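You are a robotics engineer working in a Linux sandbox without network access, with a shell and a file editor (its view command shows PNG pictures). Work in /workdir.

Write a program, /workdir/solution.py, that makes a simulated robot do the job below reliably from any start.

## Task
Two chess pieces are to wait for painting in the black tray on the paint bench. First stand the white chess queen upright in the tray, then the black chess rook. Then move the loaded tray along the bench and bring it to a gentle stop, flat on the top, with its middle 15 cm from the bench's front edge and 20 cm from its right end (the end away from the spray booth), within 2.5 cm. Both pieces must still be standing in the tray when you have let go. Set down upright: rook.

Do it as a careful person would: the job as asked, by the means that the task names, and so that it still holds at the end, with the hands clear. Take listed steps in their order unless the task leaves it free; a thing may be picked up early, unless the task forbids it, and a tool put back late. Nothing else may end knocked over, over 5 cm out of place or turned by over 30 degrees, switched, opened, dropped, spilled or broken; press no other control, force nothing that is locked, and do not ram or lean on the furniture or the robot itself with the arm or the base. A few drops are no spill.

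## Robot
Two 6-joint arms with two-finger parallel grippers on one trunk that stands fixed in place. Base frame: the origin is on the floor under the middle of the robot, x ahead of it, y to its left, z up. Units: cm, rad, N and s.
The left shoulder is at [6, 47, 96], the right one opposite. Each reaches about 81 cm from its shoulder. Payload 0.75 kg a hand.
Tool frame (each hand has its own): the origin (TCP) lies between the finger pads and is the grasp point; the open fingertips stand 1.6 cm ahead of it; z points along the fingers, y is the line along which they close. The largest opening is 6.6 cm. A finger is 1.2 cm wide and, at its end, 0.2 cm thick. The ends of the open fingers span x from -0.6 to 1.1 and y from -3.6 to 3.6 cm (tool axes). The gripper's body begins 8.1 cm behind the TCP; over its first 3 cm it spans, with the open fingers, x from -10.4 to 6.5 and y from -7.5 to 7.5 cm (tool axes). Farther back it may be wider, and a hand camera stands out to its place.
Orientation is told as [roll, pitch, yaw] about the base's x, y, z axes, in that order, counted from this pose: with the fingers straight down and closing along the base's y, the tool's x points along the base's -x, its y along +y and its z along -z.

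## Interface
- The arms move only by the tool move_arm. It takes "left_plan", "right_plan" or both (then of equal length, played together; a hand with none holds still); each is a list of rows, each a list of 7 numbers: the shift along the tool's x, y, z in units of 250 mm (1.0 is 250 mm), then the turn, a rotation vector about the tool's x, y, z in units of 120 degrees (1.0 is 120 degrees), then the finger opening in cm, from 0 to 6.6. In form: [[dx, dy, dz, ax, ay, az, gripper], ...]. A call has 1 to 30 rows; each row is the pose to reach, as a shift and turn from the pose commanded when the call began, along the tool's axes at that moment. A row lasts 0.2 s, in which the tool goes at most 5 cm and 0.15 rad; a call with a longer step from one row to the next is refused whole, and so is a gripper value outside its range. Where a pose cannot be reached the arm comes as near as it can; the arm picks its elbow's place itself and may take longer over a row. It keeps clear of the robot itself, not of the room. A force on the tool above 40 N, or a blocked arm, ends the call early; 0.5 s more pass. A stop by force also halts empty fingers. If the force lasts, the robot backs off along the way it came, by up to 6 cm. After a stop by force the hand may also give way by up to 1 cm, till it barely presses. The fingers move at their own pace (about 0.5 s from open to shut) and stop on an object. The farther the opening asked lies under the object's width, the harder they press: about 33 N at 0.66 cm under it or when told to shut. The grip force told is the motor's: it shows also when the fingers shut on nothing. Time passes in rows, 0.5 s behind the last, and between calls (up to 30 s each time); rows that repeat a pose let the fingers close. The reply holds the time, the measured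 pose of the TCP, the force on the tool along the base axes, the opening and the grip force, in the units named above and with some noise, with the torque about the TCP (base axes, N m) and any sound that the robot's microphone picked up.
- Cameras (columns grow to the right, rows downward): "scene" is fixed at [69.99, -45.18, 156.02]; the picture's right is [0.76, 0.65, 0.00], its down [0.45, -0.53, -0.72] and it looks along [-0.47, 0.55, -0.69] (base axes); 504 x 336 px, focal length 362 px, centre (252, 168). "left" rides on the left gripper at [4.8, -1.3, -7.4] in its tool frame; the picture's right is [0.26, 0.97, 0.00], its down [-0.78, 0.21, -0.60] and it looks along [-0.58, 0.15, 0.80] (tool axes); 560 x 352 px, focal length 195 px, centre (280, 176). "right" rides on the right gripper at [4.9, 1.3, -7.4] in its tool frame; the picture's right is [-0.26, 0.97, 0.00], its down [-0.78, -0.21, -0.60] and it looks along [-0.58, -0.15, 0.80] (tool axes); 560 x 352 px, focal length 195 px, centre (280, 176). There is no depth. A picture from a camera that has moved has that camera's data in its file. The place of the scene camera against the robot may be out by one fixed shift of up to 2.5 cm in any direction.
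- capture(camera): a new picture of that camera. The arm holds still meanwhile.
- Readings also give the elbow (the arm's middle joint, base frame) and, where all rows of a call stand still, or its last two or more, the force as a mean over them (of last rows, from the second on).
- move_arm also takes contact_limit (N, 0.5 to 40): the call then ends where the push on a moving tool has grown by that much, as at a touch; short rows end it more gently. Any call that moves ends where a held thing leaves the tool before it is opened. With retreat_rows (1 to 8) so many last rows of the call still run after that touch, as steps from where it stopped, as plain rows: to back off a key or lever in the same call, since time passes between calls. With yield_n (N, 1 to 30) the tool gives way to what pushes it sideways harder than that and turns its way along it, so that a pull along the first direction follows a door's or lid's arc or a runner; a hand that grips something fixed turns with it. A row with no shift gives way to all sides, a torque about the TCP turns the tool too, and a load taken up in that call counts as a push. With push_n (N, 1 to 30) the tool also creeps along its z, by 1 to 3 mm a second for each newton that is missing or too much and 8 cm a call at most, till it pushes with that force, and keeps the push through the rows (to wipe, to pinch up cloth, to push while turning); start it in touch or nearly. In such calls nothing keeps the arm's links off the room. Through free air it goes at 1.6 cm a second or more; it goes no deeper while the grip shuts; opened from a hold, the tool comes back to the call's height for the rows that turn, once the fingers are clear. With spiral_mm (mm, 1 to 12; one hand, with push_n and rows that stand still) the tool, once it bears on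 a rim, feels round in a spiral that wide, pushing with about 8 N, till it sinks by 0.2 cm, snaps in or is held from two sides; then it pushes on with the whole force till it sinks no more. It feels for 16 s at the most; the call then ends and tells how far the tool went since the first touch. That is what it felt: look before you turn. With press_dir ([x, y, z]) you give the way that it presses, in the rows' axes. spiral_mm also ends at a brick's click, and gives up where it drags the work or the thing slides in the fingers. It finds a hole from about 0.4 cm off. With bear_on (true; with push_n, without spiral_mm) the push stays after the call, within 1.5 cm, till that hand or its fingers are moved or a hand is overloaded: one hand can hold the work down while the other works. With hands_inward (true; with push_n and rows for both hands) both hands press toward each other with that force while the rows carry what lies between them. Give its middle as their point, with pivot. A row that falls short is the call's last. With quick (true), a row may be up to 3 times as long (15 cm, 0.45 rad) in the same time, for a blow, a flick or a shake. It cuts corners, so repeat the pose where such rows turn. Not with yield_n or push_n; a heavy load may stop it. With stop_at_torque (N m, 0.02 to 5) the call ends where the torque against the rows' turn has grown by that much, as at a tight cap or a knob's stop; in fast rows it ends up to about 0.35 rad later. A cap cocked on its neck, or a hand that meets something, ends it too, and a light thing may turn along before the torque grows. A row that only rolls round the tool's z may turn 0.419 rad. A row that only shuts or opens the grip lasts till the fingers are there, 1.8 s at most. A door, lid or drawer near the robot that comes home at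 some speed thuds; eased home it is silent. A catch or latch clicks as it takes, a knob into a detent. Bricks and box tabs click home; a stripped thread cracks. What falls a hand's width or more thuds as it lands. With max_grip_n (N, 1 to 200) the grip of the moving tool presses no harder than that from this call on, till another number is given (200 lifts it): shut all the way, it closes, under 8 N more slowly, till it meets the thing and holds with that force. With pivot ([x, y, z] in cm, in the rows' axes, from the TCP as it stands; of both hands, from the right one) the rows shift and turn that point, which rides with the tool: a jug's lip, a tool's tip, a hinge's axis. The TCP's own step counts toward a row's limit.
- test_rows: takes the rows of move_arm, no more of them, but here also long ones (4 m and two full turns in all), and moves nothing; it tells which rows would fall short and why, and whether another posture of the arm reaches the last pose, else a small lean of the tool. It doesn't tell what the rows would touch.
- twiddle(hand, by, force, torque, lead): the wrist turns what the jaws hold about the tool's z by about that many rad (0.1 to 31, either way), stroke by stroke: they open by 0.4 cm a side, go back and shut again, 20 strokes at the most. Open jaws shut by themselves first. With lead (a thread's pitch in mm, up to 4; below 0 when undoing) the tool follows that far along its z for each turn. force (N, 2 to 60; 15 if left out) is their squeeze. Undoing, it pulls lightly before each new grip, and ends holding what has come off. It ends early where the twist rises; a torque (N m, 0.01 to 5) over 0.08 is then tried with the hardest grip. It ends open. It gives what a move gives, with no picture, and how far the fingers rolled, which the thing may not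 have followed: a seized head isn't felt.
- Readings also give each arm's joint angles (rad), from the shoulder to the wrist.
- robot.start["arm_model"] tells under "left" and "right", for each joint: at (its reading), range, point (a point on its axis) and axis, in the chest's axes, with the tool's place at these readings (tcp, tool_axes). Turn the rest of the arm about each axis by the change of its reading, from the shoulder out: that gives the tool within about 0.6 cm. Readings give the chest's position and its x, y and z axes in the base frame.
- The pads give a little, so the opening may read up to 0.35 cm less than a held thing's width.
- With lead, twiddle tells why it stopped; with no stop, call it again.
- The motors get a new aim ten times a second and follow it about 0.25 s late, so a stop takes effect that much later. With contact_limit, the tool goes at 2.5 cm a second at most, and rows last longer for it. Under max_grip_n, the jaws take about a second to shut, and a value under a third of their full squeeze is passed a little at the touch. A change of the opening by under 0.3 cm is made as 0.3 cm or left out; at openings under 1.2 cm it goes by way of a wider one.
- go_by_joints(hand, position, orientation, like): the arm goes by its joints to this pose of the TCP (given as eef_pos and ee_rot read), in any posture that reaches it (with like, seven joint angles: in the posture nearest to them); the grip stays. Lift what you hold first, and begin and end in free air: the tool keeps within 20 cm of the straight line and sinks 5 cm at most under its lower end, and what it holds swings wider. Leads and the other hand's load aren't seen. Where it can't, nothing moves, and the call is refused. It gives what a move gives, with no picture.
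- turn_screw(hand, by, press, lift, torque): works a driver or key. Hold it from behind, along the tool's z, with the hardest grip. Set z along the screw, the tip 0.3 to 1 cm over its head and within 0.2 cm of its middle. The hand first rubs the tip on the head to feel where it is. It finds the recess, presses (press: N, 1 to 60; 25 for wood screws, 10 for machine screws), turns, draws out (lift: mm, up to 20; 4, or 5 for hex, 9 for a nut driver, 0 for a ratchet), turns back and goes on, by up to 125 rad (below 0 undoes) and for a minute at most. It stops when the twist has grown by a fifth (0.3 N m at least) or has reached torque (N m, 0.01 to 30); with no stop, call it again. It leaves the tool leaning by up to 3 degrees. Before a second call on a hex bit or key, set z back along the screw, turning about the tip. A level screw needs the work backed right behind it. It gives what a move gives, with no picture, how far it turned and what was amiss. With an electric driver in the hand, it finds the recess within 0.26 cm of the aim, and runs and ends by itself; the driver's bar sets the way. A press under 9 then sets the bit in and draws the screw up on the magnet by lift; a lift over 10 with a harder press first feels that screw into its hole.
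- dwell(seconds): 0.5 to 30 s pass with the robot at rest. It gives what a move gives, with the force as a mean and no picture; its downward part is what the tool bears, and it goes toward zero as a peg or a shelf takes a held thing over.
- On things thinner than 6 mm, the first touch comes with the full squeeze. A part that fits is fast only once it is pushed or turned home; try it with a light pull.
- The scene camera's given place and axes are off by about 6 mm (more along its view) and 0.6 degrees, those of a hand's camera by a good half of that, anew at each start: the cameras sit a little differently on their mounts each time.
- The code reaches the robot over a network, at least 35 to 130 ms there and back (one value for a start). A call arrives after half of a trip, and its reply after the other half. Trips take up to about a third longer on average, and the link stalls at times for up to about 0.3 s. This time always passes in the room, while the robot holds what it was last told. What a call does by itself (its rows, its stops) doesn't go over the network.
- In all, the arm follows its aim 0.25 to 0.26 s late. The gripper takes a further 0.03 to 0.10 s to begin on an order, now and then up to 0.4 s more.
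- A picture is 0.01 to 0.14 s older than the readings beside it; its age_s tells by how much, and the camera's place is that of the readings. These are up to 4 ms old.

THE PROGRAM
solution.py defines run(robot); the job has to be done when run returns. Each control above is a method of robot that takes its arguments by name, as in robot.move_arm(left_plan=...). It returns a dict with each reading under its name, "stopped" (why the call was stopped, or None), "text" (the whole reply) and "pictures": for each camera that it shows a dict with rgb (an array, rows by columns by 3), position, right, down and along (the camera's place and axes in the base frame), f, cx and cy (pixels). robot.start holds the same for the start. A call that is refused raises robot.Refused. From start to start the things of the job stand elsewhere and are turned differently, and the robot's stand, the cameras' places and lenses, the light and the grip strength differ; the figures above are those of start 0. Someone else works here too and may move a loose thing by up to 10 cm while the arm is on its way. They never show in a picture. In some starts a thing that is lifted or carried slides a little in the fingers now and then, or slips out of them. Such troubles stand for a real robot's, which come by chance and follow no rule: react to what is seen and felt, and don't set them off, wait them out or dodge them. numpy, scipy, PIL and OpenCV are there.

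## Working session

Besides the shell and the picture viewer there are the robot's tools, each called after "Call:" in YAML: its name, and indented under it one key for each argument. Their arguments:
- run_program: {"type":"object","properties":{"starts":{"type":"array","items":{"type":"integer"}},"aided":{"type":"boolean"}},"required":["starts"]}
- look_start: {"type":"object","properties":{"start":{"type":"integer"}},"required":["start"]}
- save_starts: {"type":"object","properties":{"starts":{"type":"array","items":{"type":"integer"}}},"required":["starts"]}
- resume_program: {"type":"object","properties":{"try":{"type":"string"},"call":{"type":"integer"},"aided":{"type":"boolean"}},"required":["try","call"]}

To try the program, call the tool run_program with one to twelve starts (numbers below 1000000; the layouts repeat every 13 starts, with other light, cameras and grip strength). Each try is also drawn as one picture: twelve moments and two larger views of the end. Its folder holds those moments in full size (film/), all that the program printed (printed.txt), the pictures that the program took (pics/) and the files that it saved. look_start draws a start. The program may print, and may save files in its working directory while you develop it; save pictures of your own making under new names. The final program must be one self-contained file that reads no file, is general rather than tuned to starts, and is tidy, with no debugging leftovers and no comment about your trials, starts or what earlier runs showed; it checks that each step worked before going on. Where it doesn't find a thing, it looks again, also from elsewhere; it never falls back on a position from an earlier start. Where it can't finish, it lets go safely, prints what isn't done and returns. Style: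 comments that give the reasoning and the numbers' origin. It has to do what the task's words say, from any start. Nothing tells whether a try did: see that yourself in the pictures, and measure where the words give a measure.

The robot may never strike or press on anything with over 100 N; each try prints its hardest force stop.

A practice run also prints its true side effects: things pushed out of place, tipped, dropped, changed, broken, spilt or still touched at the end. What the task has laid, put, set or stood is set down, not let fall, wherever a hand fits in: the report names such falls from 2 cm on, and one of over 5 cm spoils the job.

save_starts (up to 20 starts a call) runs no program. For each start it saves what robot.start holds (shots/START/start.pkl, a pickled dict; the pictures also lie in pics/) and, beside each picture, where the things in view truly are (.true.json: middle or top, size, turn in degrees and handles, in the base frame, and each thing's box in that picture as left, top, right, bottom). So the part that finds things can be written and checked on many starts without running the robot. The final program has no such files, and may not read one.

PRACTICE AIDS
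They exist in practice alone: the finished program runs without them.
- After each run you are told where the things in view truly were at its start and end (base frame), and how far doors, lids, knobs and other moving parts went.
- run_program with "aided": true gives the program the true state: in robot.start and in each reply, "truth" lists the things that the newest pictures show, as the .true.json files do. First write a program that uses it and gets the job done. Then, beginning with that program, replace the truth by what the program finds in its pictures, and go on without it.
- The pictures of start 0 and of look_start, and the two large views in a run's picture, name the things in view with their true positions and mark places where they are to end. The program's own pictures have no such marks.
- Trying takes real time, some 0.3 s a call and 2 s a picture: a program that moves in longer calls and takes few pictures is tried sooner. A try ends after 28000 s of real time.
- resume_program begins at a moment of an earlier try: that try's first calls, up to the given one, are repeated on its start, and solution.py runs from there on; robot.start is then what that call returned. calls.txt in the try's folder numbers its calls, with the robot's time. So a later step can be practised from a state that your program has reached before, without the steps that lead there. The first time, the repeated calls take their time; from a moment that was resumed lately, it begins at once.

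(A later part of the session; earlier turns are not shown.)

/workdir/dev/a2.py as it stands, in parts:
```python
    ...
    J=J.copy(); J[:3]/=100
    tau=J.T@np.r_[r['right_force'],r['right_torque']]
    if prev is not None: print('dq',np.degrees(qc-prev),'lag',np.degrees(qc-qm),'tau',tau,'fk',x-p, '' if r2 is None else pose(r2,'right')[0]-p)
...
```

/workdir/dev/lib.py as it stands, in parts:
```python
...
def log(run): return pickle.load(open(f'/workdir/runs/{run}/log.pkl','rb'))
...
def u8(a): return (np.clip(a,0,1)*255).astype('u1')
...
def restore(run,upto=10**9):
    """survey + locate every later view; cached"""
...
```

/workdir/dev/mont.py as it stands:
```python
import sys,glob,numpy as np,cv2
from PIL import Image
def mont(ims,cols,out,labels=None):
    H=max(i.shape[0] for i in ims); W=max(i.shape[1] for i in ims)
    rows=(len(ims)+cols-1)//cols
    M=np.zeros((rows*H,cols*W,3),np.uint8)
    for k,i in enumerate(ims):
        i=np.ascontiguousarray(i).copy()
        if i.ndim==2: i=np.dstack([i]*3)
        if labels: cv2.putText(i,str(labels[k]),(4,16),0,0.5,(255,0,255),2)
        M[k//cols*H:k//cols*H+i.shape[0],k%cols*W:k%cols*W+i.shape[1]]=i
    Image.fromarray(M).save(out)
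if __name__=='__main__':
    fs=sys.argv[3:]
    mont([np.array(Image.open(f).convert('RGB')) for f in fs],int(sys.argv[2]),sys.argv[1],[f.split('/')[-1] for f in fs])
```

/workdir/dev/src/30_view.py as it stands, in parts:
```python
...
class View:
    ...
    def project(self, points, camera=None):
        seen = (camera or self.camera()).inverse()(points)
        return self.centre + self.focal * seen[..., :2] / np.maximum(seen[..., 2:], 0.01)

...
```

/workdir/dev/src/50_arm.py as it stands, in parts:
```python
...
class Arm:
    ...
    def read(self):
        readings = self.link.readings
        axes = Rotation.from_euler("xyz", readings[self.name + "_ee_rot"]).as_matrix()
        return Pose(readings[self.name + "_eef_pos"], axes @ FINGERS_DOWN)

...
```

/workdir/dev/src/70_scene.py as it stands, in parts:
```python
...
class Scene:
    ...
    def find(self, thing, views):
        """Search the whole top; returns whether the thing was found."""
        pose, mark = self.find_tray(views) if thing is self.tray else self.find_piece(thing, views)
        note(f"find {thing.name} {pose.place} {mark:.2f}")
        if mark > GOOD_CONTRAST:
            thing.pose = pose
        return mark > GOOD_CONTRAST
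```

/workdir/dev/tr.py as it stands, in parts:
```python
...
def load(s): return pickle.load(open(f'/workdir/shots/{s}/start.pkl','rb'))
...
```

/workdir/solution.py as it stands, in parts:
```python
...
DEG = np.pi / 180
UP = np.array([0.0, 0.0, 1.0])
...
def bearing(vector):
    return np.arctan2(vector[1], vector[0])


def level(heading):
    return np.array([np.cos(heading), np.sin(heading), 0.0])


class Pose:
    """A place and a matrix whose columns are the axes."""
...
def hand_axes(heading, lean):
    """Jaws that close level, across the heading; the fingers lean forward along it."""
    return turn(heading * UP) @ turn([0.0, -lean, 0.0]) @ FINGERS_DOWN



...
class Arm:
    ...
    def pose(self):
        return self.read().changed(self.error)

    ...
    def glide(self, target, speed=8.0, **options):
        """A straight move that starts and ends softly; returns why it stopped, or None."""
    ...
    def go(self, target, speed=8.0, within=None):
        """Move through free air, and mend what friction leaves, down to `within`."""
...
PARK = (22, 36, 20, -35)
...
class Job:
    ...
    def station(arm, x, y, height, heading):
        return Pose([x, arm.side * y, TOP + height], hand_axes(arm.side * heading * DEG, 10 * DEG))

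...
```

Call:
run_program:
  starts: [14,15,16,17,18,19,20,21,22,23,24,25]
  aided: true

```text
start 14: the program ran to its end; ended at 185 s after 97 calls; force stops 0; side effects: none; picture: runs/011_start14/film.png
truly, at the start (base frame, cm): printed queen middle [53.9, 1.7, 92.9], turned 86.0 degrees; vat top [48.9, 18.6, 90.4], turned 90.0 degrees; printed rook middle [49.7, -12.8, 92.3], turned 139.0 degrees; resin vat middle [48.9, 18.6, 91.5], turned 90.0 degrees; paint bench front top top [43.5, 12.5, 90.0], turned -90.0 degrees; printed mount middle [55.0, -19.5, 91.0], turned 90.0 degrees; sponge middle [62.0, -10.0, 91.6]
truly, at the end (base frame, cm): printed queen middle [43.9, -8.0, 93.3], turned 102.0 degrees; vat top [43.7, -5.4, 90.4], turned 91.0 degrees; printed rook middle [43.6, -2.6, 92.7], turned 157.0 degrees; resin vat middle [43.7, -5.4, 91.5], turned 91.0 degrees; paint bench front top top [43.5, 12.5, 90.0], turned -90.0 degrees; printed mount middle [55.0, -19.5, 91.0], turned 90.0 degrees
truly, parts that move: paint bench second drawer slides from 0 (shut) to 360 (open) mm: 0 at the start, 0 to 0 on the way, 0 at the end; spray cleaner trigger turns from 0 (shut) to 20 (open) degrees: -0 at the start, -0 to -0 on the way, -0 at the end

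start 15: the program ran to its end; ended at 158 s after 77 calls; force stops 0; side effects: none; picture: runs/011_start15/film.png
truly, at the start (base frame, cm): printed queen middle [33.5, -6.6, 92.9], turned -172.0 degrees; vat top [34.5, 23.3, 90.4], turned 90.0 degrees; printed rook middle [36.8, -13.1, 92.3], turned -138.0 degrees; resin vat middle [34.5, 23.3, 91.5], turned 90.0 degrees; paint bench front top top [38.5, 7.5, 90.0], turned -90.0 degrees; printed mount middle [48.3, -24.5, 91.0], turned 90.0 degrees; sponge middle [57.0, -15.0, 91.6]; paint bench second drawer middle [45.0, 2.3, 76.8], slid to 0.0 (shut 0.0, open 36.0)
truly, at the end (base frame, cm): printed queen middle [37.9, -12.2, 93.3], turned -162.0 degrees; vat top [38.9, -9.7, 90.4], turned 90.0 degrees; printed rook middle [38.7, -6.8, 92.7], turned -137.0 degrees; resin vat middle [38.9, -9.7, 91.5], turned 90.0 degrees; paint bench front top top [38.5, 7.5, 90.0], turned -90.0 degrees; printed mount middle [48.3, -24.5, 91.0], turned 90.0 degrees; spray booth power switch middle [54.9, 52.0, 120.9], turned to -11.0 degrees (shut -11.0, open 11.0); sponge middle [57.0, -15.0, 91.6]
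truly, parts that move: paint bench second drawer slides from 0 (shut) to 360 (open) mm: 0 at the start, 0 to 0 on the way, 0 at the end; spray booth power switch turns from -11 (shut) to 11 (open) degrees: -11 at the start, -11 to -11 on the way, -11 at the end; spray cleaner trigger turns from 0 (shut) to 20 (open) degrees: -0 at the start, -0 to -0 on the way, -0 at the end

start 16: the program ran to its end; ended at 202 s after 112 calls; force stops 0; side effects: none; picture: runs/011_start16/film.png
truly, at the start (base frame, cm): printed queen middle [41.1, -1.9, 92.9], turned -42.0 degrees; vat top [48.2, 10.3, 90.4], turned 90.0 degrees; printed rook middle [41.6, -8.3, 92.3], turned -168.0 degrees; resin vat middle [48.2, 10.3, 91.5], turned 90.0 degrees; paint bench front top top [43.5, 12.5, 90.0], turned -90.0 degrees; printed mount middle [55.0, -19.5, 91.0], turned 90.0 degrees; paint bench second drawer middle [50.0, 7.3, 76.8], slid to 0.0 (shut 0.0, open 36.0); sponge middle [62.0, -10.0, 91.6]
truly, at the end (base frame, cm): printed queen middle [44.1, -7.4, 93.3], turned -26.0 degrees; vat top [44.1, -4.8, 90.4], turned 92.0 degrees; printed rook middle [44.1, -2.3, 92.7], turned -166.0 degrees; resin vat middle [44.1, -4.8, 91.5], turned 92.0 degrees; paint bench front top top [43.5, 12.5, 90.0], turned -90.0 degrees; printed mount middle [55.0, -19.5, 91.0], turned 90.0 degrees; spray booth power switch middle [59.9, 57.0, 120.9], turned to -11.0 degrees (shut -11.0, open 11.0)
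truly, parts that move: paint bench second drawer slides from 0 (shut) to 360 (open) mm: 0 at the start, 0 to 0 on the way, 0 at the end; spray booth power switch turns from -11 (shut) to 11 (open) degrees: -11 at the start, -11 to -11 on the way, -11 at the end; spray cleaner trigger turns from 0 (shut) to 20 (open) degrees: -0 at the start, -0 to -0 on the way, -0 at the end
[48] TROUBLE the rook is not where it was

start 17: the program crashed; ended at 171 s after 96 calls; force stops 0; side effects: none; picture: runs/011_start17/film.png
truly, at the start (base frame, cm): printed queen middle [50.4, -11.2, 92.9], turned 128.0 degrees; vat top [49.6, 12.4, 90.4], turned 90.0 degrees; printed rook middle [63.0, -6.3, 92.3], turned 163.0 degrees; resin vat middle [49.6, 12.4, 91.5], turned 90.0 degrees; paint bench front top top [48.5, 7.5, 90.0], turned -90.0 degrees; printed mount middle [60.2, -24.5, 91.0], turned 90.0 degrees; sponge middle [67.0, -15.0, 91.6]; paint bench second drawer middle [55.0, 2.3, 76.8], slid to 0.0 (shut 0.0, open 36.0)
truly, at the end (base frame, cm): printed queen middle [49.3, 9.8, 93.3], turned 142.0 degrees; vat top [49.6, 12.4, 90.4], turned 90.0 degrees; printed rook middle [70.5, -3.6, 92.3], turned 163.0 degrees; resin vat middle [49.6, 12.4, 91.5], turned 90.0 degrees; paint bench front top top [48.5, 7.5, 90.0], turned -90.0 degrees; printed mount middle [60.2, -24.5, 91.0], turned 90.0 degrees; sponge middle [67.0, -15.0, 91.6]; paint bench second drawer middle [55.0, 2.3, 76.8], slid to 0.0 (shut 0.0, open 36.0)
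truly, parts that move: paint bench second drawer slides from 0 (shut) to 360 (open) mm: 0 at the start, 0 to 0 on the way, 0 at the end; spray cleaner trigger turns from 0 (shut) to 20 (open) degrees: -0 at the start, -0 to -0 on the way, -0 at the end
[64] TROUBLE the rook is not where it was
Traceback (most recent call last):
  File "solution.py", line 1263, in work
    self.bring(scene.rook)
    ~~~~~~~~~~^^^^^^^^^^^^
  File "solution.py", line 1209, in bring
    return self.move_piece(piece, *relay, lambda: places)
           ~~~~~~~~~~~~~~~^^^^^^^^^^^^^^^^^^^^^^^^^^^^^^^
  File "solution.py", line 1163, in move_piece
    self.expect(piece, self.look(arm))
    ~~~~~~~~~~~^^^^^^^^^^^^^^^^^^^^^^^
  File "solution.py", line 1133, in expect
    raise Trouble(f"the {thing.name} is not where it was")
<run_path>.Trouble: the rook is not where it was

During handling of the above exception, another exception occurred:

Traceback (most recent call last):
  File "solution.py", line 1305, in run
    try: _run(r)
         ~~~~^^^
  File "solution.py", line 1282, in run
    job.work()
    ~~~~~~~~^^
  File "solution.py", line 1276, in work
    self.look_around()
    ~~~~~~~~~~~~~~~~^^
  File "solution.py", line 1116, in look_around
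    raise Trouble(f"the {thing.name} is not to be seen")
<run_path>.Trouble: the rook is not to be seen

start 18: the program ran to its end; ended at 148 s after 81 calls; force stops 0; side effects: none; picture: runs/011_start18/film.png
truly, at the start (base frame, cm): printed queen middle [48.4, 9.4, 92.9], turned -46.0 degrees; vat top [38.4, 18.6, 90.4], turned 90.0 degrees; printed rook middle [41.8, 1.8, 92.3], turned 151.0 degrees; resin vat middle [38.4, 18.6, 91.5], turned 90.0 degrees; paint bench front top top [38.5, 17.5, 90.0], turned -90.0 degrees; printed mount middle [52.4, -14.5, 91.0], turned 90.0 degrees; sponge middle [57.0, -5.0, 91.6]; paint bench second drawer middle [45.0, 12.3, 76.8], slid to 0.0 (shut 0.0, open 36.0)
truly, at the end (base frame, cm): printed queen middle [37.8, -3.3, 93.3], turned -49.0 degrees; vat top [38.7, -0.5, 90.4], turned 92.0 degrees; printed rook middle [38.3, 2.9, 92.7], turned 153.0 degrees; resin vat middle [38.7, -0.5, 91.5], turned 92.0 degrees; paint bench front top top [38.5, 17.5, 90.0], turned -90.0 degrees; printed mount middle [52.4, -14.5, 91.0], turned 90.0 degrees
truly, parts that move: paint bench second drawer slides from 0 (shut) to 360 (open) mm: 0 at the start, 0 to 0 on the way, 0 at the end; spray cleaner trigger turns from 0 (shut) to 20 (open) degrees: -0 at the start, -0 to -0 on the way, -0 at the end

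start 19: the program ran to its end; ended at 160 s after 82 calls; force stops 0; side effects: none; picture: runs/011_start19/film.png
truly, at the start (base frame, cm): printed queen middle [46.5, 1.0, 92.9], turned -115.0 degrees; vat top [35.9, 32.6, 90.4], turned 90.0 degrees; printed rook middle [41.6, 0.7, 92.3], turned 82.0 degrees; resin vat middle [35.9, 32.6, 91.5], turned 90.0 degrees; paint bench front top top [38.5, 17.5, 90.0], turned -90.0 degrees; printed mount middle [50.5, -14.5, 91.0], turned 90.0 degrees; sponge middle [57.0, -5.0, 91.6]; paint bench second drawer middle [45.0, 12.3, 76.8], slid to 0.0 (shut 0.0, open 36.0)
truly, at the end (base frame, cm): printed queen middle [38.0, -2.6, 93.3], turned -135.0 degrees; vat top [38.6, -0.1, 90.4], turned 90.0 degrees; printed rook middle [38.8, 2.8, 92.7], turned 81.0 degrees; resin vat middle [38.6, -0.1, 91.5], turned 90.0 degrees; paint bench front top top [38.5, 17.5, 90.0], turned -90.0 degrees; printed mount middle [50.5, -14.5, 91.0], turned 90.0 degrees
truly, parts that move: paint bench second drawer slides from 0 (shut) to 360 (open) mm: 0 at the start, 0 to 0 on the way, 0 at the end; spray cleaner trigger turns from 0 (shut) to 20 (open) degrees: -0 at the start, -0 to -0 on the way, -0 at the end

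start 20: the program ran to its end; ended at 208 s after 114 calls; force stops 0; side effects: none; picture: runs/011_start20/film.png
truly, at the start (base frame, cm): printed queen middle [51.1, 6.6, 92.9], turned 75.0 degrees; vat top [39.9, 34.1, 90.4], turned 90.0 degrees; printed rook middle [43.7, -16.0, 92.3], turned 48.0 degrees; resin vat middle [39.9, 34.1, 91.5], turned 90.0 degrees; paint bench front top top [38.5, 17.5, 90.0], turned -90.0 degrees; printed mount middle [50.3, -14.5, 91.0], turned 90.0 degrees; sponge middle [57.0, -5.0, 91.6]; paint bench second drawer middle [45.0, 12.3, 76.8], slid to 0.0 (shut 0.0, open 36.0)
truly, at the end (base frame, cm): printed queen middle [39.3, -2.2, 93.3], turned 87.0 degrees; vat top [39.5, 0.1, 90.4], turned 92.0 degrees; printed rook middle [39.6, 3.0, 92.7], turned 65.0 degrees; resin vat middle [39.5, 0.1, 91.5], turned 92.0 degrees; paint bench front top top [38.5, 17.5, 90.0], turned -90.0 degrees; printed mount middle [50.3, -14.5, 91.0], turned 90.0 degrees
truly, parts that move: paint bench second drawer slides from 0 (shut) to 360 (open) mm: 0 at the start, 0 to 0 on the way, 0 at the end; spray cleaner trigger turns from 0 (shut) to 20 (open) degrees: -0 at the start, -0 to -0 on the way, -0 at the end

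start 21: the program ran to its end; ended at 143 s after 76 calls; force stops 0; side effects: none; picture: runs/011_start21/film.png
truly, at the start (base frame, cm): printed queen middle [37.2, -3.0, 92.9], turned 117.0 degrees; vat top [55.4, 13.9, 90.4], turned 90.0 degrees; printed rook middle [35.9, 1.8, 92.3], turned 132.0 degrees; resin vat middle [55.4, 13.9, 91.5], turned 90.0 degrees; paint bench front top top [48.5, 12.5, 90.0], turned -90.0 degrees; printed mount middle [48.7, -19.5, 91.0], turned 90.0 degrees; paint bench second drawer middle [55.0, 7.3, 76.8], slid to 0.0 (shut 0.0, open 36.0); sponge middle [67.0, -10.0, 91.6]
truly, at the end (base frame, cm): printed queen middle [49.9, -7.9, 93.3], turned 152.0 degrees; vat top [49.0, -5.1, 90.4], turned 92.0 degrees; printed rook middle [49.3, -1.9, 92.7], turned 134.0 degrees; resin vat middle [49.0, -5.1, 91.5], turned 92.0 degrees; paint bench front top top [48.5, 12.5, 90.0], turned -90.0 degrees; printed mount middle [48.7, -19.5, 91.0], turned 90.0 degrees
truly, parts that move: paint bench second drawer slides from 0 (shut) to 360 (open) mm: 0 at the start, 0 to 0 on the way, 0 at the end; spray cleaner trigger turns from 0 (shut) to 20 (open) degrees: -0 at the start, -0 to -0 on the way, -0 at the end

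start 22: the program ran to its end; ended at 148 s after 80 calls; force stops 0; side effects: none; picture: runs/011_start22/film.png
truly, at the start (base frame, cm): printed queen middle [42.6, -2.3, 92.9], turned -33.0 degrees; vat top [35.2, 17.2, 90.4], turned 90.0 degrees; printed rook middle [36.5, -6.7, 92.3], turned -69.0 degrees; resin vat middle [35.2, 17.2, 91.5], turned 90.0 degrees; paint bench front top top [38.5, 12.5, 90.0], turned -90.0 degrees; printed mount middle [48.3, -19.5, 91.0], turned 90.0 degrees; sponge middle [57.0, -10.0, 91.6]; paint bench second drawer middle [45.0, 7.3, 76.8], slid to 0.0 (shut 0.0, open 36.0)
truly, at the end (base frame, cm): printed queen middle [38.1, -7.7, 93.3], turned -20.0 degrees; vat top [38.6, -5.4, 90.4], turned 91.0 degrees; printed rook middle [38.6, -2.2, 92.7], turned -70.0 degrees; resin vat middle [38.6, -5.4, 91.5], turned 91.0 degrees; paint bench front top top [38.5, 12.5, 90.0], turned -90.0 degrees; printed mount middle [48.3, -19.5, 91.0], turned 90.0 degrees
truly, parts that move: paint bench second drawer slides from 0 (shut) to 360 (open) mm: 0 at the start, 0 to 0 on the way, 0 at the end; spray cleaner trigger turns from 0 (shut) to 20 (open) degrees: -0 at the start, -0 to -0 on the way, -0 at the end

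start 23: the program ran to its end; ended at 144 s after 76 calls; force stops 0; side effects: none; picture: runs/011_start23/film.png
truly, at the start (base frame, cm): printed queen middle [45.2, -3.1, 92.9], turned 69.0 degrees; vat top [50.8, 16.5, 90.4], turned 90.0 degrees; printed rook middle [52.6, 3.6, 92.3], turned -6.0 degrees; resin vat middle [50.8, 16.5, 91.5], turned 90.0 degrees; paint bench front top top [38.5, 12.5, 90.0], turned -90.0 degrees; printed mount middle [52.0, -19.5, 91.0], turned 90.0 degrees; sponge middle [57.0, -10.0, 91.6]; paint bench second drawer middle [45.0, 7.3, 76.8], slid to 0.0 (shut 0.0, open 36.0)
truly, at the end (base frame, cm): printed queen middle [39.9, -7.7, 93.3], turned 77.0 degrees; vat top [39.0, -5.3, 90.4], turned 92.0 degrees; printed rook middle [39.0, -2.2, 92.7], turned -34.0 degrees; resin vat middle [39.0, -5.3, 91.5], turned 92.0 degrees; paint bench front top top [38.5, 12.5, 90.0], turned -90.0 degrees; printed mount middle [52.0, -19.5, 91.0], turned 90.0 degrees
truly, parts that move: paint bench second drawer slides from 0 (shut) to 360 (open) mm: 0 at the start, 0 to 0 on the way, 0 at the end; spray cleaner trigger turns from 0 (shut) to 20 (open) degrees: -0 at the start, -0 to -0 on the way, -0 at the end

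start 24: the program ran to its end; ended at 140 s after 76 calls; force stops 0; side effects: none; picture: runs/011_start24/film.png
truly, at the start (base frame, cm): printed queen middle [40.1, -2.9, 92.9], turned -21.0 degrees; vat top [57.1, 13.7, 90.4], turned 90.0 degrees; printed rook middle [45.7, -5.7, 92.3], turned 76.0 degrees; resin vat middle [57.1, 13.7, 91.5], turned 90.0 degrees; paint bench front top top [43.5, 12.5, 90.0], turned -90.0 degrees; printed mount middle [56.1, -19.5, 91.0], turned 90.0 degrees; sponge middle [62.0, -10.0, 91.6]; paint bench second drawer middle [50.0, 7.3, 76.8], slid to 0.0 (shut 0.0, open 36.0)
truly, at the end (base frame, cm): printed queen middle [44.8, -7.7, 93.3], turned 15.0 degrees; vat top [44.1, -5.2, 90.4], turned 92.0 degrees; printed rook middle [44.3, -2.4, 92.7], turned 77.0 degrees; resin vat middle [44.1, -5.2, 91.5], turned 92.0 degrees; paint bench front top top [43.5, 12.5, 90.0], turned -90.0 degrees; printed mount middle [56.1, -19.5, 91.0], turned 90.0 degrees
truly, parts that move: paint bench second drawer slides from 0 (shut) to 360 (open) mm: 0 at the start, 0 to 0 on the way, 0 at the end

start 25: the program ran to its end; ended at 237 s after 128 calls; force stops 0; side effects: none; picture: runs/011_start25/film.png
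truly, at the start (base frame, cm): printed queen middle [57.7, 13.5, 92.9], turned 116.0 degrees; vat top [41.2, 20.6, 90.4], turned 90.0 degrees; printed rook middle [46.5, -15.7, 92.3], turned 3.0 degrees; resin vat middle [41.2, 20.6, 91.5], turned 90.0 degrees; paint bench front top top [43.5, 17.5, 90.0], turned -90.0 degrees; printed mount middle [56.1, -14.5, 91.0], turned 90.0 degrees; spray booth middle [64.0, 78.0, 105.2], turned -90.0 degrees; paint bench first drawer middle [50.0, 72.8, 76.8], slid to 0.0 (shut 0.0, open 36.0); sponge middle [62.0, -5.0, 91.6]
truly, at the end (base frame, cm): printed queen middle [43.3, -3.0, 93.3], turned 101.0 degrees; vat top [43.7, -0.3, 90.4], turned 92.0 degrees; printed rook middle [43.4, 2.1, 92.7], turned 35.0 degrees; resin vat middle [43.7, -0.3, 91.5], turned 92.0 degrees; paint bench front top top [43.5, 17.5, 90.0], turned -90.0 degrees; printed mount middle [56.1, -14.5, 91.0], turned 90.0 degrees
truly, parts that move: paint bench first drawer slides from 0 (shut) to 360 (open) mm: 0 at the start, 0 to 0 on the way, 0 at the end; paint bench second drawer slides from 0 (shut) to 360 (open) mm: 0 at the start, 0 to 0 on the way, 0 at the end; spray cleaner trigger turns from 0 (shut) to 20 (open) degrees: -0 at the start, -0 to -0 on the way, -0 at the end
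[63] TROUBLE the rook is not where it was
```

```bash
cd /workdir/dev; cat > ev2.py <<'E'
import sys,glob,pickle,numpy as np
from scipy.spatial.transform import Rotation as R
np.set_printoptions(precision=1,suppress=True)
for d in sorted(glob.glob(f'/workdir/runs/{sys.argv[1]}*')):
    L=pickle.load(open(d+'/log.pkl','rb')); last={}; ev=[]; held={}
    for i,(n,k,r) in enumerate(L):
        if r.get('stopped'): ev.append(f'[{i}] STOP {r["stopped"][:90]}')
        if r.get('sound'): ev.append(f'[{i}] SOUND {r["sound"]}')
        if 'left_width' in r: rd=r
        T={t['name']:t for t in r.get('truth',[])}
        for nm in ('printed queen','printed rook','resin vat','printed mount','sponge'):
            if nm not in T: continue
            c=np.array(T[nm]['centre']); tilt=T[nm].get('tilt',0)
            grip=[a for a in('left','right') if rd[a+'_width']<2.6]
            if nm in last:
                dd=np.linalg.norm(c-last[nm][0])
                if dd>0.6 and not grip and not last[nm][2]:
                    near=min((np.linalg.norm(np.array(rd[a+'_eef_pos'])-last[nm][0]),a) for a in('left','right'))
                    ev.append(f'[{i}] {nm[-5:]} {last[nm][0]}->{c} hand {near[0]:.0f} t{rd["t"]}')
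                if abs(tilt-last[nm][1])>3: ev.append(f'[{i}] {nm[-5:]} tilt {tilt}')
            last[nm]=(c,tilt,grip)
            if grip and 'vat' not in nm:
                a=grip[0]; p=np.array(rd[a+'_eef_pos'])
                if np.linalg.norm(p-c)<4:
                    h=R.from_euler('xyz',rd[a+'_ee_rot']).inv().apply(c-p)
                    if nm in held and np.linalg.norm(h-held[nm])>0.45: ev.append(f'[{i}] {nm[-5:]} slid {h-held[nm]}')
                    held[nm]=h
            elif not grip: held.pop(nm,None)
    print(d.split('/')[-1],len(L),'; '.join(ev))
E
python ev2.py 01 | cut -c1-420; for s in 15 19 22; do grep -A12 "slide " ../runs/011_start$s/notes.txt | cut -c1-110; done
```

```text
010_start1 98 
010_start11 78 
010_start12 100 
010_start13 75 
010_start2 117 [101]  rook [34.4 25.7 92.7]->[36.6 27.8 92.7] hand 9 t188.9
010_start3 78 [55]  rook slid [ 0.1 -0.7  0.1]
010_start4 174 
010_start5 79 
010_start6 80 
010_start7 98 [73]  rook slid [-0.1  0.7 -0. ]
010_start8 113 [25]  rook [35.9  1.8 92.3]->[44.1  2.5 92.3] hand 8 t62.1
010_start9 77 
011_start14 98 
011_start15 78 
011_start16 113 [47]  rook [41.6 -8.3 92.3]->[ 37.1 -14.   92.3] hand 2 t88.9; [92]  rook slid [ 0.3 -0.5 -0.1]
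011_start17 97 [62]  rook [63.  -6.3 92.3]->[70.5 -3.6 92.3] hand 7 t119.5
011_start18 82 
011_start19 83 
011_start20 115 [35] queen tilt 4; [35] queen slid [-0.4  0.3 -0.1]; [73]  rook slid [-0.3  0.7 -0.1]
011_start21 77 
011_start22 81 
011_start23 77 
011_start24 77 
011_start25 129 [53]  rook slid [-0.4 -0.1 -0.5]; [61]  rook [36.5  0.3 92.3]->[33.  -6.8 92.3] hand 8 t121.0
[61] slide left share 1 cost 2.05 lean 35 head 2 at [-1.02  7.62  3.02]
[64] look left agree 49 d [-0.99 -0.82 -0.65] [ 0.02 -0.44  0.28]
[64] follow tray [ 0.62 -0.19] 0.70 shown 0.41
[66] look left agree 13 d [ 0.14  0.23 -0.05] [-0.    0.08 -0.11]
[66] at pinch [-0.1   0.12 -0.27]
[67] width 0.61
[70] look left agree 8 d [ 0.28 -0.15  0.1 ] [-0.19  0.02 -0.35]
[70] slid [-0.24 -0.01 -0.6 ] F [-8.5, 23.3, -1.2] w 0.61
[71] touch [-0.14 -0.08 -0.6 ] short -0.10 F [5.6, -18.5, 2.4] w 0.61 None
[72] touch [-0.12 -0.08 -0.61] short 0.29 F [6.8, -21.2, 3.8] w 0.61 None
[75] follow tray [0. 0.] 0.00 shown 0.00
[75] follow queen [0. 0.] 0.00 shown 0.00
[75] follow rook [0. 0.] 0.00 shown 0.00
[64] slide left share 1 cost 1.44 lean 25 head 1 at [-0.64  7.64  3.05]
[67] look left agree 45 d [0.08 0.23 0.06] [-0.32  0.05 -0.4 ]
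[67] follow tray [ 0.44 -0.15] 0.76 shown 0.53
[69] at pinch [0.07 0.09 0.3 ]
[70] width 0.6
[73] look left agree 18 d [ 0.64  1.06 -0.4 ] [-0.24 -0.02 -0.04]
[73] slid [-0.29  0.09 -0.16] F [-7.0, 17.0, 0.0] w 0.63
[74] touch [-0.11 -0.14 -0.2 ] short 0.30 F [3.8, -6.5, 15.4] w 0.63 None
[80] follow tray [-0.71  0.35] 0.82 shown 0.75
[80] follow queen [-0.75  0.19] 0.91 shown 1.00
[80] follow rook [-0.18  0.36] 0.89 shown 1.00
[63] slide left share 1 cost 1.79 lean 35 head 1 at [-0.88  7.64  3.02]
[66] follow tray [ 0.54 -0.11] 0.77 shown 0.47
[70] look left agree 15 d [-0.28 -0.26 -0.29] [ 0.17  0.2  -0.15]
[70] at pinch [ 0.1   0.43 -0.07]
[71] width 0.58
[73] look left agree 13 d [0.13 0.08 0.39] [-0.01  0.03  0.13]
[73] slid [ 0.15 -0.02 -0.5 ] F [-7.4, 18.3, -1.0] w 0.61
[74] touch [-0.02 -0.05 -0.52] short -0.02 F [9.0, -18.7, -0.1] w 0.58 None
[75] touch [ 0.08 -0.11 -0.5 ] short 0.40 F [-8.6, 16.9, 1.4] w 0.58 None
[78] follow tray [0. 0.] 0.00 shown 0.00
[78] follow queen [0. 0.] 0.00 shown 0.00
[78] follow rook [0. 0.] 0.00 shown 0.00
```

```bash
cd /workdir/dev; cat > c2.py <<'E'
from lib import *
import sys
for run,lo,hi,nm in [('011_start20',27,43,'printed queen'),('011_start25',47,62,'printed rook'),('010_start2',96,106,'printed rook')]:
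    L=log(run); print(run)
    for i in range(lo,hi):
        n,k,r=L[i]; T={t['name']:t for t in r.get('truth',[])}
        if n!='move_arm': continue
        a=[x for x in('left','right') if x+'_plan' in k][0]
        print(' ',i,a[0],r['t'],r[a+'_eef_pos'],r[a+'_width'],T[nm]['centre'],T[nm]['tilt'],T[nm]['yaw'])
E
python c2.py
```

```text
011_start20
  28 l 60.5 [51.31, 6.89, 94.06] 4.6 [51.1, 6.6, 92.9] 0 75.0
  30 l 63.2 [51.28, 6.74, 94.04] 1.82 [51.0, 6.5, 92.9] 0 75.0
  31 l 65.0 [51.27, 6.74, 97.83] 1.82 [50.9, 6.5, 96.7] 0 75.0
  32 l 66.0 [51.22, 6.83, 98.23] 1.82 [50.9, 6.5, 97.1] 0 75.0
  34 l 67.6 [51.27, 6.81, 100.78] 1.82 [50.9, 6.5, 99.7] 0 74.0
  35 l 72.3 [40.26, 31.8, 101.38] 1.67 [39.9, 31.8, 100.0] 4 87.0
  36 l 73.7 [40.4, 31.87, 97.84] 1.67 [40.0, 31.9, 96.4] 2 87.0
  38 l 75.3 [39.81, 31.77, 95.95] 1.67 [39.4, 31.8, 94.5] 2 87.0
  39 l 77.5 [40.03, 31.63, 94.7] 1.67 [39.6, 31.7, 93.3] 0 87.0
  40 l 78.9 [39.83, 31.72, 94.08] 4.6 [39.6, 31.8, 93.3] 0 87.0
  41 l 80.8 [36.38, 33.74, 100.23] 4.6 [39.6, 31.8, 93.3] 0 87.0
011_start25
  47 r 94.4 [46.25, -15.22, 94.24] 4.6 [46.5, -15.7, 92.3] 0 3.0
  48 r 95.4 [46.39, -15.0, 94.21] 4.6 [46.5, -15.7, 92.3] 0 3.0
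  50 r 98.0 [46.37, -15.0, 94.07] 1.82 [46.5, -15.7, 92.3] 0 3.0
  51 r 100.3 [46.5, -15.02, 98.35] 1.76 [46.6, -15.7, 96.3] 1 7.0
  53 r 104.3 [35.88, 0.53, 98.66] 1.61 [36.2, -0.3, 96.0] 3 23.0
  55 r 106.3 [35.84, 0.86, 95.53] 1.61 [36.2, 0.0, 92.9] 2 22.0
  56 r 108.3 [36.1, 1.13, 94.92] 1.6 [36.5, 0.3, 92.3] 0 22.0
  57 r 110.1 [36.09, 1.14, 94.93] 4.61 [36.5, 0.3, 92.3] 0 22.0
  58 r 112.1 [34.4, -1.74, 99.82] 4.61 [36.5, 0.3, 92.3] 0 22.0
  60 r 116.8 [21.61, -35.8, 110.73] 4.61 [36.5, 0.3, 92.3] 0 22.0
  61 l 121.0 [35.0, 2.8, 99.42] 4.56 [33.0, -6.8, 92.3] 0 20.0
010_start2
  97 r 177.2 [44.8, -20.41, 107.24] 6.6 [34.4, 25.7, 92.7] 0 -138.0
  98 r 178.4 [44.82, -20.42, 107.25] 6.6 [34.4, 25.7, 92.7] 0 -138.0
  100 r 185.3 [21.47, -36.87, 110.38] 6.6 [34.4, 25.7, 92.7] 0 -138.0
  101 l 188.9 [29.92, 31.03, 99.03] 6.56 [36.6, 27.8, 92.7] 0 -139.0
  102 l 190.3 [29.89, 31.0, 98.99] 2.76 [36.6, 27.8, 92.7] 0 -139.0
  104 l 193.0 [34.18, 31.47, 93.21] 2.76 [36.6, 27.8, 92.7] 0 -139.0
```

```bash
cd /workdir/dev; cat > c3.py <<'E'
from lib import *
L,sc,V,S=restore('011_start17')
a=S[0].arm; print(a.hand_length,a.upper_arm,a.forearm,a.shoulder,a.limits)
idx=[i for i in V if i>=64]
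mont([V[i].raw for i in idx],3,'m1.png',[str(i) for i in idx])
E
python c3.py; tail -8 ../runs/011_start17/notes.txt | cut -c1-120
```

```text
19.97125183858039 30.58937887568167 29.998848311226883 [ 6.   47.   96.02] [[-3.05  3.05]
 [-1.82  1.22]
 [ 0.03  3.11]
 [-3.05  3.05]
 [-1.83  2.2 ]
 [-3.05  3.05]]
[60] plan rook right lean 55 head 15 strain 0.62
[64] follow rook [2.63 1.66] 0.17 shown 0.78
[64] TROUBLE the rook is not where it was
[87] look right agree 157 d [ 0.19 -0.3   0.33] [-0.25  0.49 -0.14]
[96] follow tray [ 0.3  -0.01] 0.83 shown 5.55
[96] follow queen [-0.   -0.01] 0.86 shown 6.49
[96] follow rook [-0.24 -1.38] 0.05 shown 7.00
[96] find rook [58.34  8.44 90.  ] 0.05
```

View /workdir/dev/m1.png

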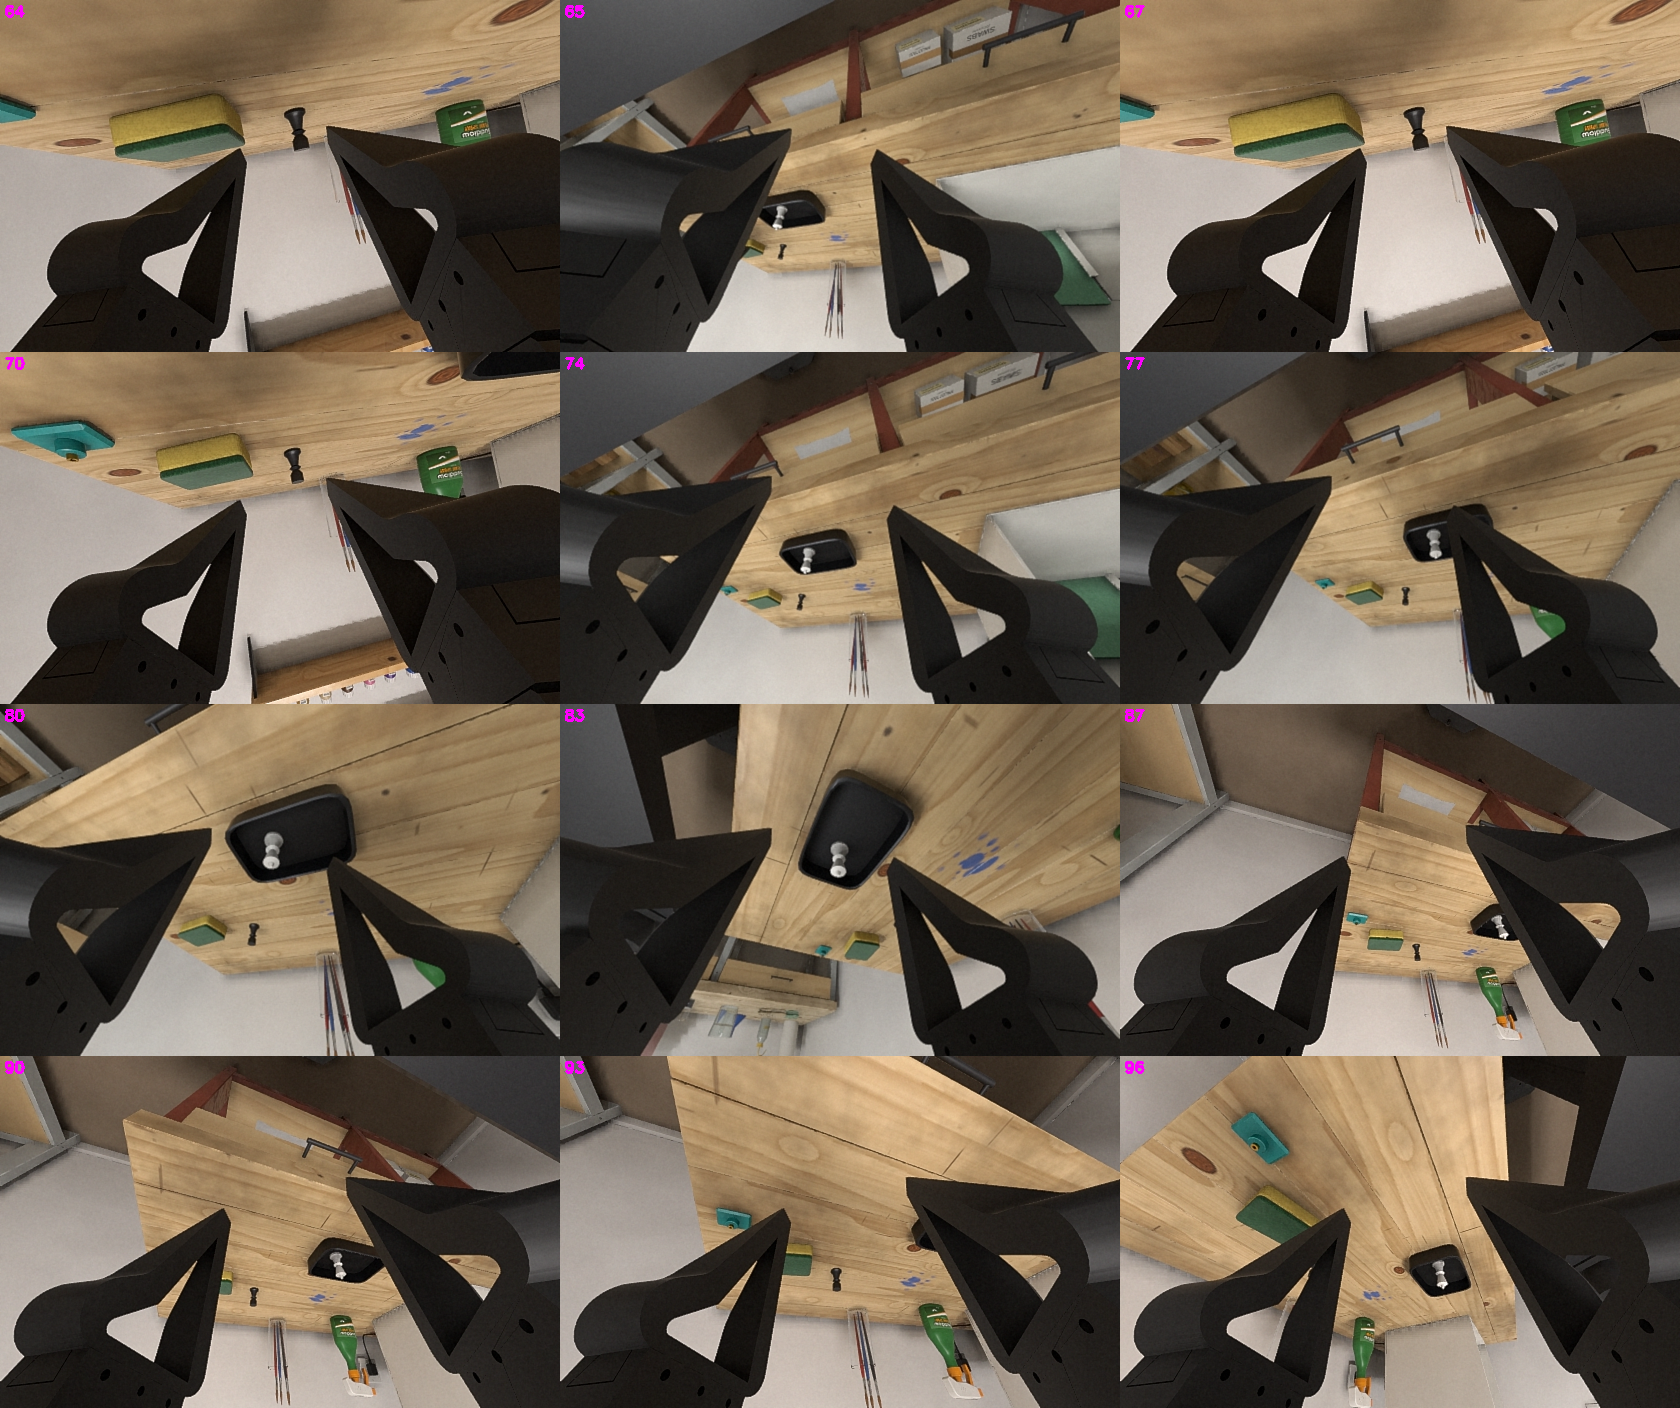

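```bash
cd /workdir/dev; cat > t_reach.py <<'E'

def run(robot):
    job=Job(robot); arm=job.arms[1]
    arm.go(job.station(arm,*PARK),15)
    hd=bearing(np.array([70.5,-3.6,0])-arm.shoulder*[1,1,0]); axes=hand_axes(hd,68*DEG)
    base=arm.shoulder*[1,1,0]
    def at(r,z): return Pose(base+r*level(hd)+z*UP,axes)
    arm.go(at(62,104),12)
    def rep(s,tg):
        p=arm.pose(); F=np.array(job.link.readings['right_force'])
        print(f"len {np.linalg.norm(tg(-arm.hand_length*UP)-arm.shoulder):.1f} miss {np.round(p.place-tg.place,2)} F {F} {np.linalg.norm(F):.0f} {s}")
    for r in (72,74,75,76,77,77.5,76,74,70):
        tg=at(r,100); rep(arm.glide(tg,5),tg)
        if r in(75,76,77):
            tg=at(r-1,103); rep(arm.glide(tg,5),tg)
            tg=at(r,100); rep(arm.glide(tg,5),tg)
E
cat src/*.py t_reach.py > ../solution.py
```

```text
(no output)
```

Call:
run_program:
  starts: [17]

```text
start 17: the program ran to its end; ended at 33 s after 19 calls; force stops 3, the hardest at 40 N; side effects: none; picture: runs/012_start17/film.png
truly, at the start (base frame, cm): printed queen middle [50.4, -11.2, 92.9], turned 128.0 degrees; vat top [49.6, 12.4, 90.4], turned 90.0 degrees; printed rook middle [63.0, -6.3, 92.3], turned 163.0 degrees; resin vat middle [49.6, 12.4, 91.5], turned 90.0 degrees; paint bench front top top [48.5, 7.5, 90.0], turned -90.0 degrees; printed mount middle [60.2, -24.5, 91.0], turned 90.0 degrees; sponge middle [67.0, -15.0, 91.6]; paint bench second drawer middle [55.0, 2.3, 76.8], slid to 0.0 (shut 0.0, open 36.0)
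truly, at the end (base frame, cm): printed queen middle [50.4, -11.2, 92.9], turned 128.0 degrees; vat top [49.6, 12.4, 90.4], turned 90.0 degrees; printed rook middle [63.0, -6.3, 92.3], turned 163.0 degrees; resin vat middle [49.6, 12.4, 91.5], turned 90.0 degrees; paint bench front top top [48.5, 7.5, 90.0], turned -90.0 degrees; sponge middle [67.0, -15.0, 91.6]; printed mount middle [60.2, -24.5, 91.0], turned 90.0 degrees; paint bench second drawer middle [55.0, 2.3, 76.8], slid to 0.0 (shut 0.0, open 36.0); art brush middle [87.7, 8.5, 102.4], turned -175.0 degrees; art brush middle [87.0, 9.5, 102.6], turned -172.0 degrees; art brush middle [87.5, 11.2, 102.6], turned 139.0 degrees; tall glass middle [89.2, 9.9, 97.5], turned 90.0 degrees; art brush middle [88.5, 11.8, 102.6], turned 108.0 degrees; spray cleaner middle [82.0, 33.0, 101.2], turned -90.0 degrees
truly, parts that move: paint bench second drawer slides from 0 (shut) to 360 (open) mm: 0 at the start, 0 to 0 on the way, 0 at the end; spray cleaner trigger turns from 0 (shut) to 20 (open) degrees: -0 at the start, -0 to -0 on the way, -0 at the end
len 54.7 miss [ 0.2  -0.15 -0.06] F [-24.  -14.1  -2. ] 28 None
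len 56.6 miss [ 0.05 -0.01 -0.03] F [-24.6 -17.5  -3.7] 30 None
len 57.6 miss [-0.09  0.11 -0.01] F [-26.7 -18.1  -2.1] 32 None
len 57.3 miss [ 0.14  0.02 -0.91] F [19.9 12.6 -2.2] 24 None
len 57.6 miss [-0.08 -0.02  0.98] F [-26.2 -15.7  -2.2] 31 None
len 58.6 miss [ 0.11 -0.17 -0.04] F [-29.9 -18.6  -3.2] 35 None
len 58.3 miss [ 0.06  0.08 -0.84] F [29.6 19.7  0.4] 36 None
len 58.6 miss [0.03 0.2  1.22] F [-22.3 -13.8  -0.8] 26 None
len 59.6 miss [-0.16 -0.16 -0.47] F [-31.5 -20.5  -3.3] 38 None
len 59.3 miss [ 0.16 -0.02 -0.99] F [25.8 17.5 -1.3] 31 None
len 59.6 miss [0.03 0.07 1.32] F [-18.2 -11.5   1. ] 22 None
len 60.1 miss [-0.05 -0.08 -0.22] F [-31.4 -19.6  -3.3] 37 None
len 58.6 miss [ 0.62  0.34 -0.66] F [-30.6 -20.1  -3.3] 37 stopped in row 3 (right hand): the force on the tool passed its limit at 40 N (the readings are from after the stop); the commanded pose is now the measured one
len 58.3 miss [ 1.03  0.67 -3.86] F [-27.5 -19.1  -2.3] 34 stopped in row 4 (right hand): the force on the tool passed its limit at 40 N (the readings are from after the stop); the commanded pose is now the measured one
len 58.6 miss [ 0.18 -0.02 -1.91] F [-5.1 -4.8 -2.6] 7 stopped in row 2 (right hand): the force on the tool passed its limit at 40 N (the readings are from after the stop); the commanded pose is now the measured one
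len 56.6 miss [-0.01  0.02 -0.86] F [28.5 17.4 -0.7] 33 None
len 52.7 miss [-0.05  0.    0.21] F [21.9 15.2 -1.3] 27 None
```

```bash
cd /workdir/dev; cat > c4.py <<'E'
from lib import *
ims=[]
for run in ['010_start1','010_start9','010_start3','010_start6']:
    N=open(f'/workdir/runs/{run}/notes.txt').read().splitlines()
    s=[n for n in N if '] slide ' in n][0]; i0=int(s[1:s.index(']')])
    L,sc,V,S=restore(run)
    sc.find(sc.tray,S)
    i=[k for k in V if k>i0][0]; v=V[i]
    o=cv2.resize(u8((v.raw/200.)**0.6),None,fx=2,fy=2,interpolation=cv2.INTER_CUBIC)
    for ring,col in((0,(255,0,0)),(-1,(0,255,0))):
        for q in v.project(sc.tray.pose(sc.tray.rings[ring])):
            if np.abs(q).max()<2000: cv2.circle(o,tuple(np.rint((q+.5)*2-.5).astype(int)),1,col,-1)
    ims.append(o[:520,:800])
mont(ims,2,'m1.png')
E
python c4.py
```

```text
find tray [48.97 18.71 90.  ] 0.89
find tray [35.24 17.39 90.  ] 0.67
find tray [48.35  9.8  90.  ] 0.84
find tray [36.19 32.61 90.  ] 0.76
```

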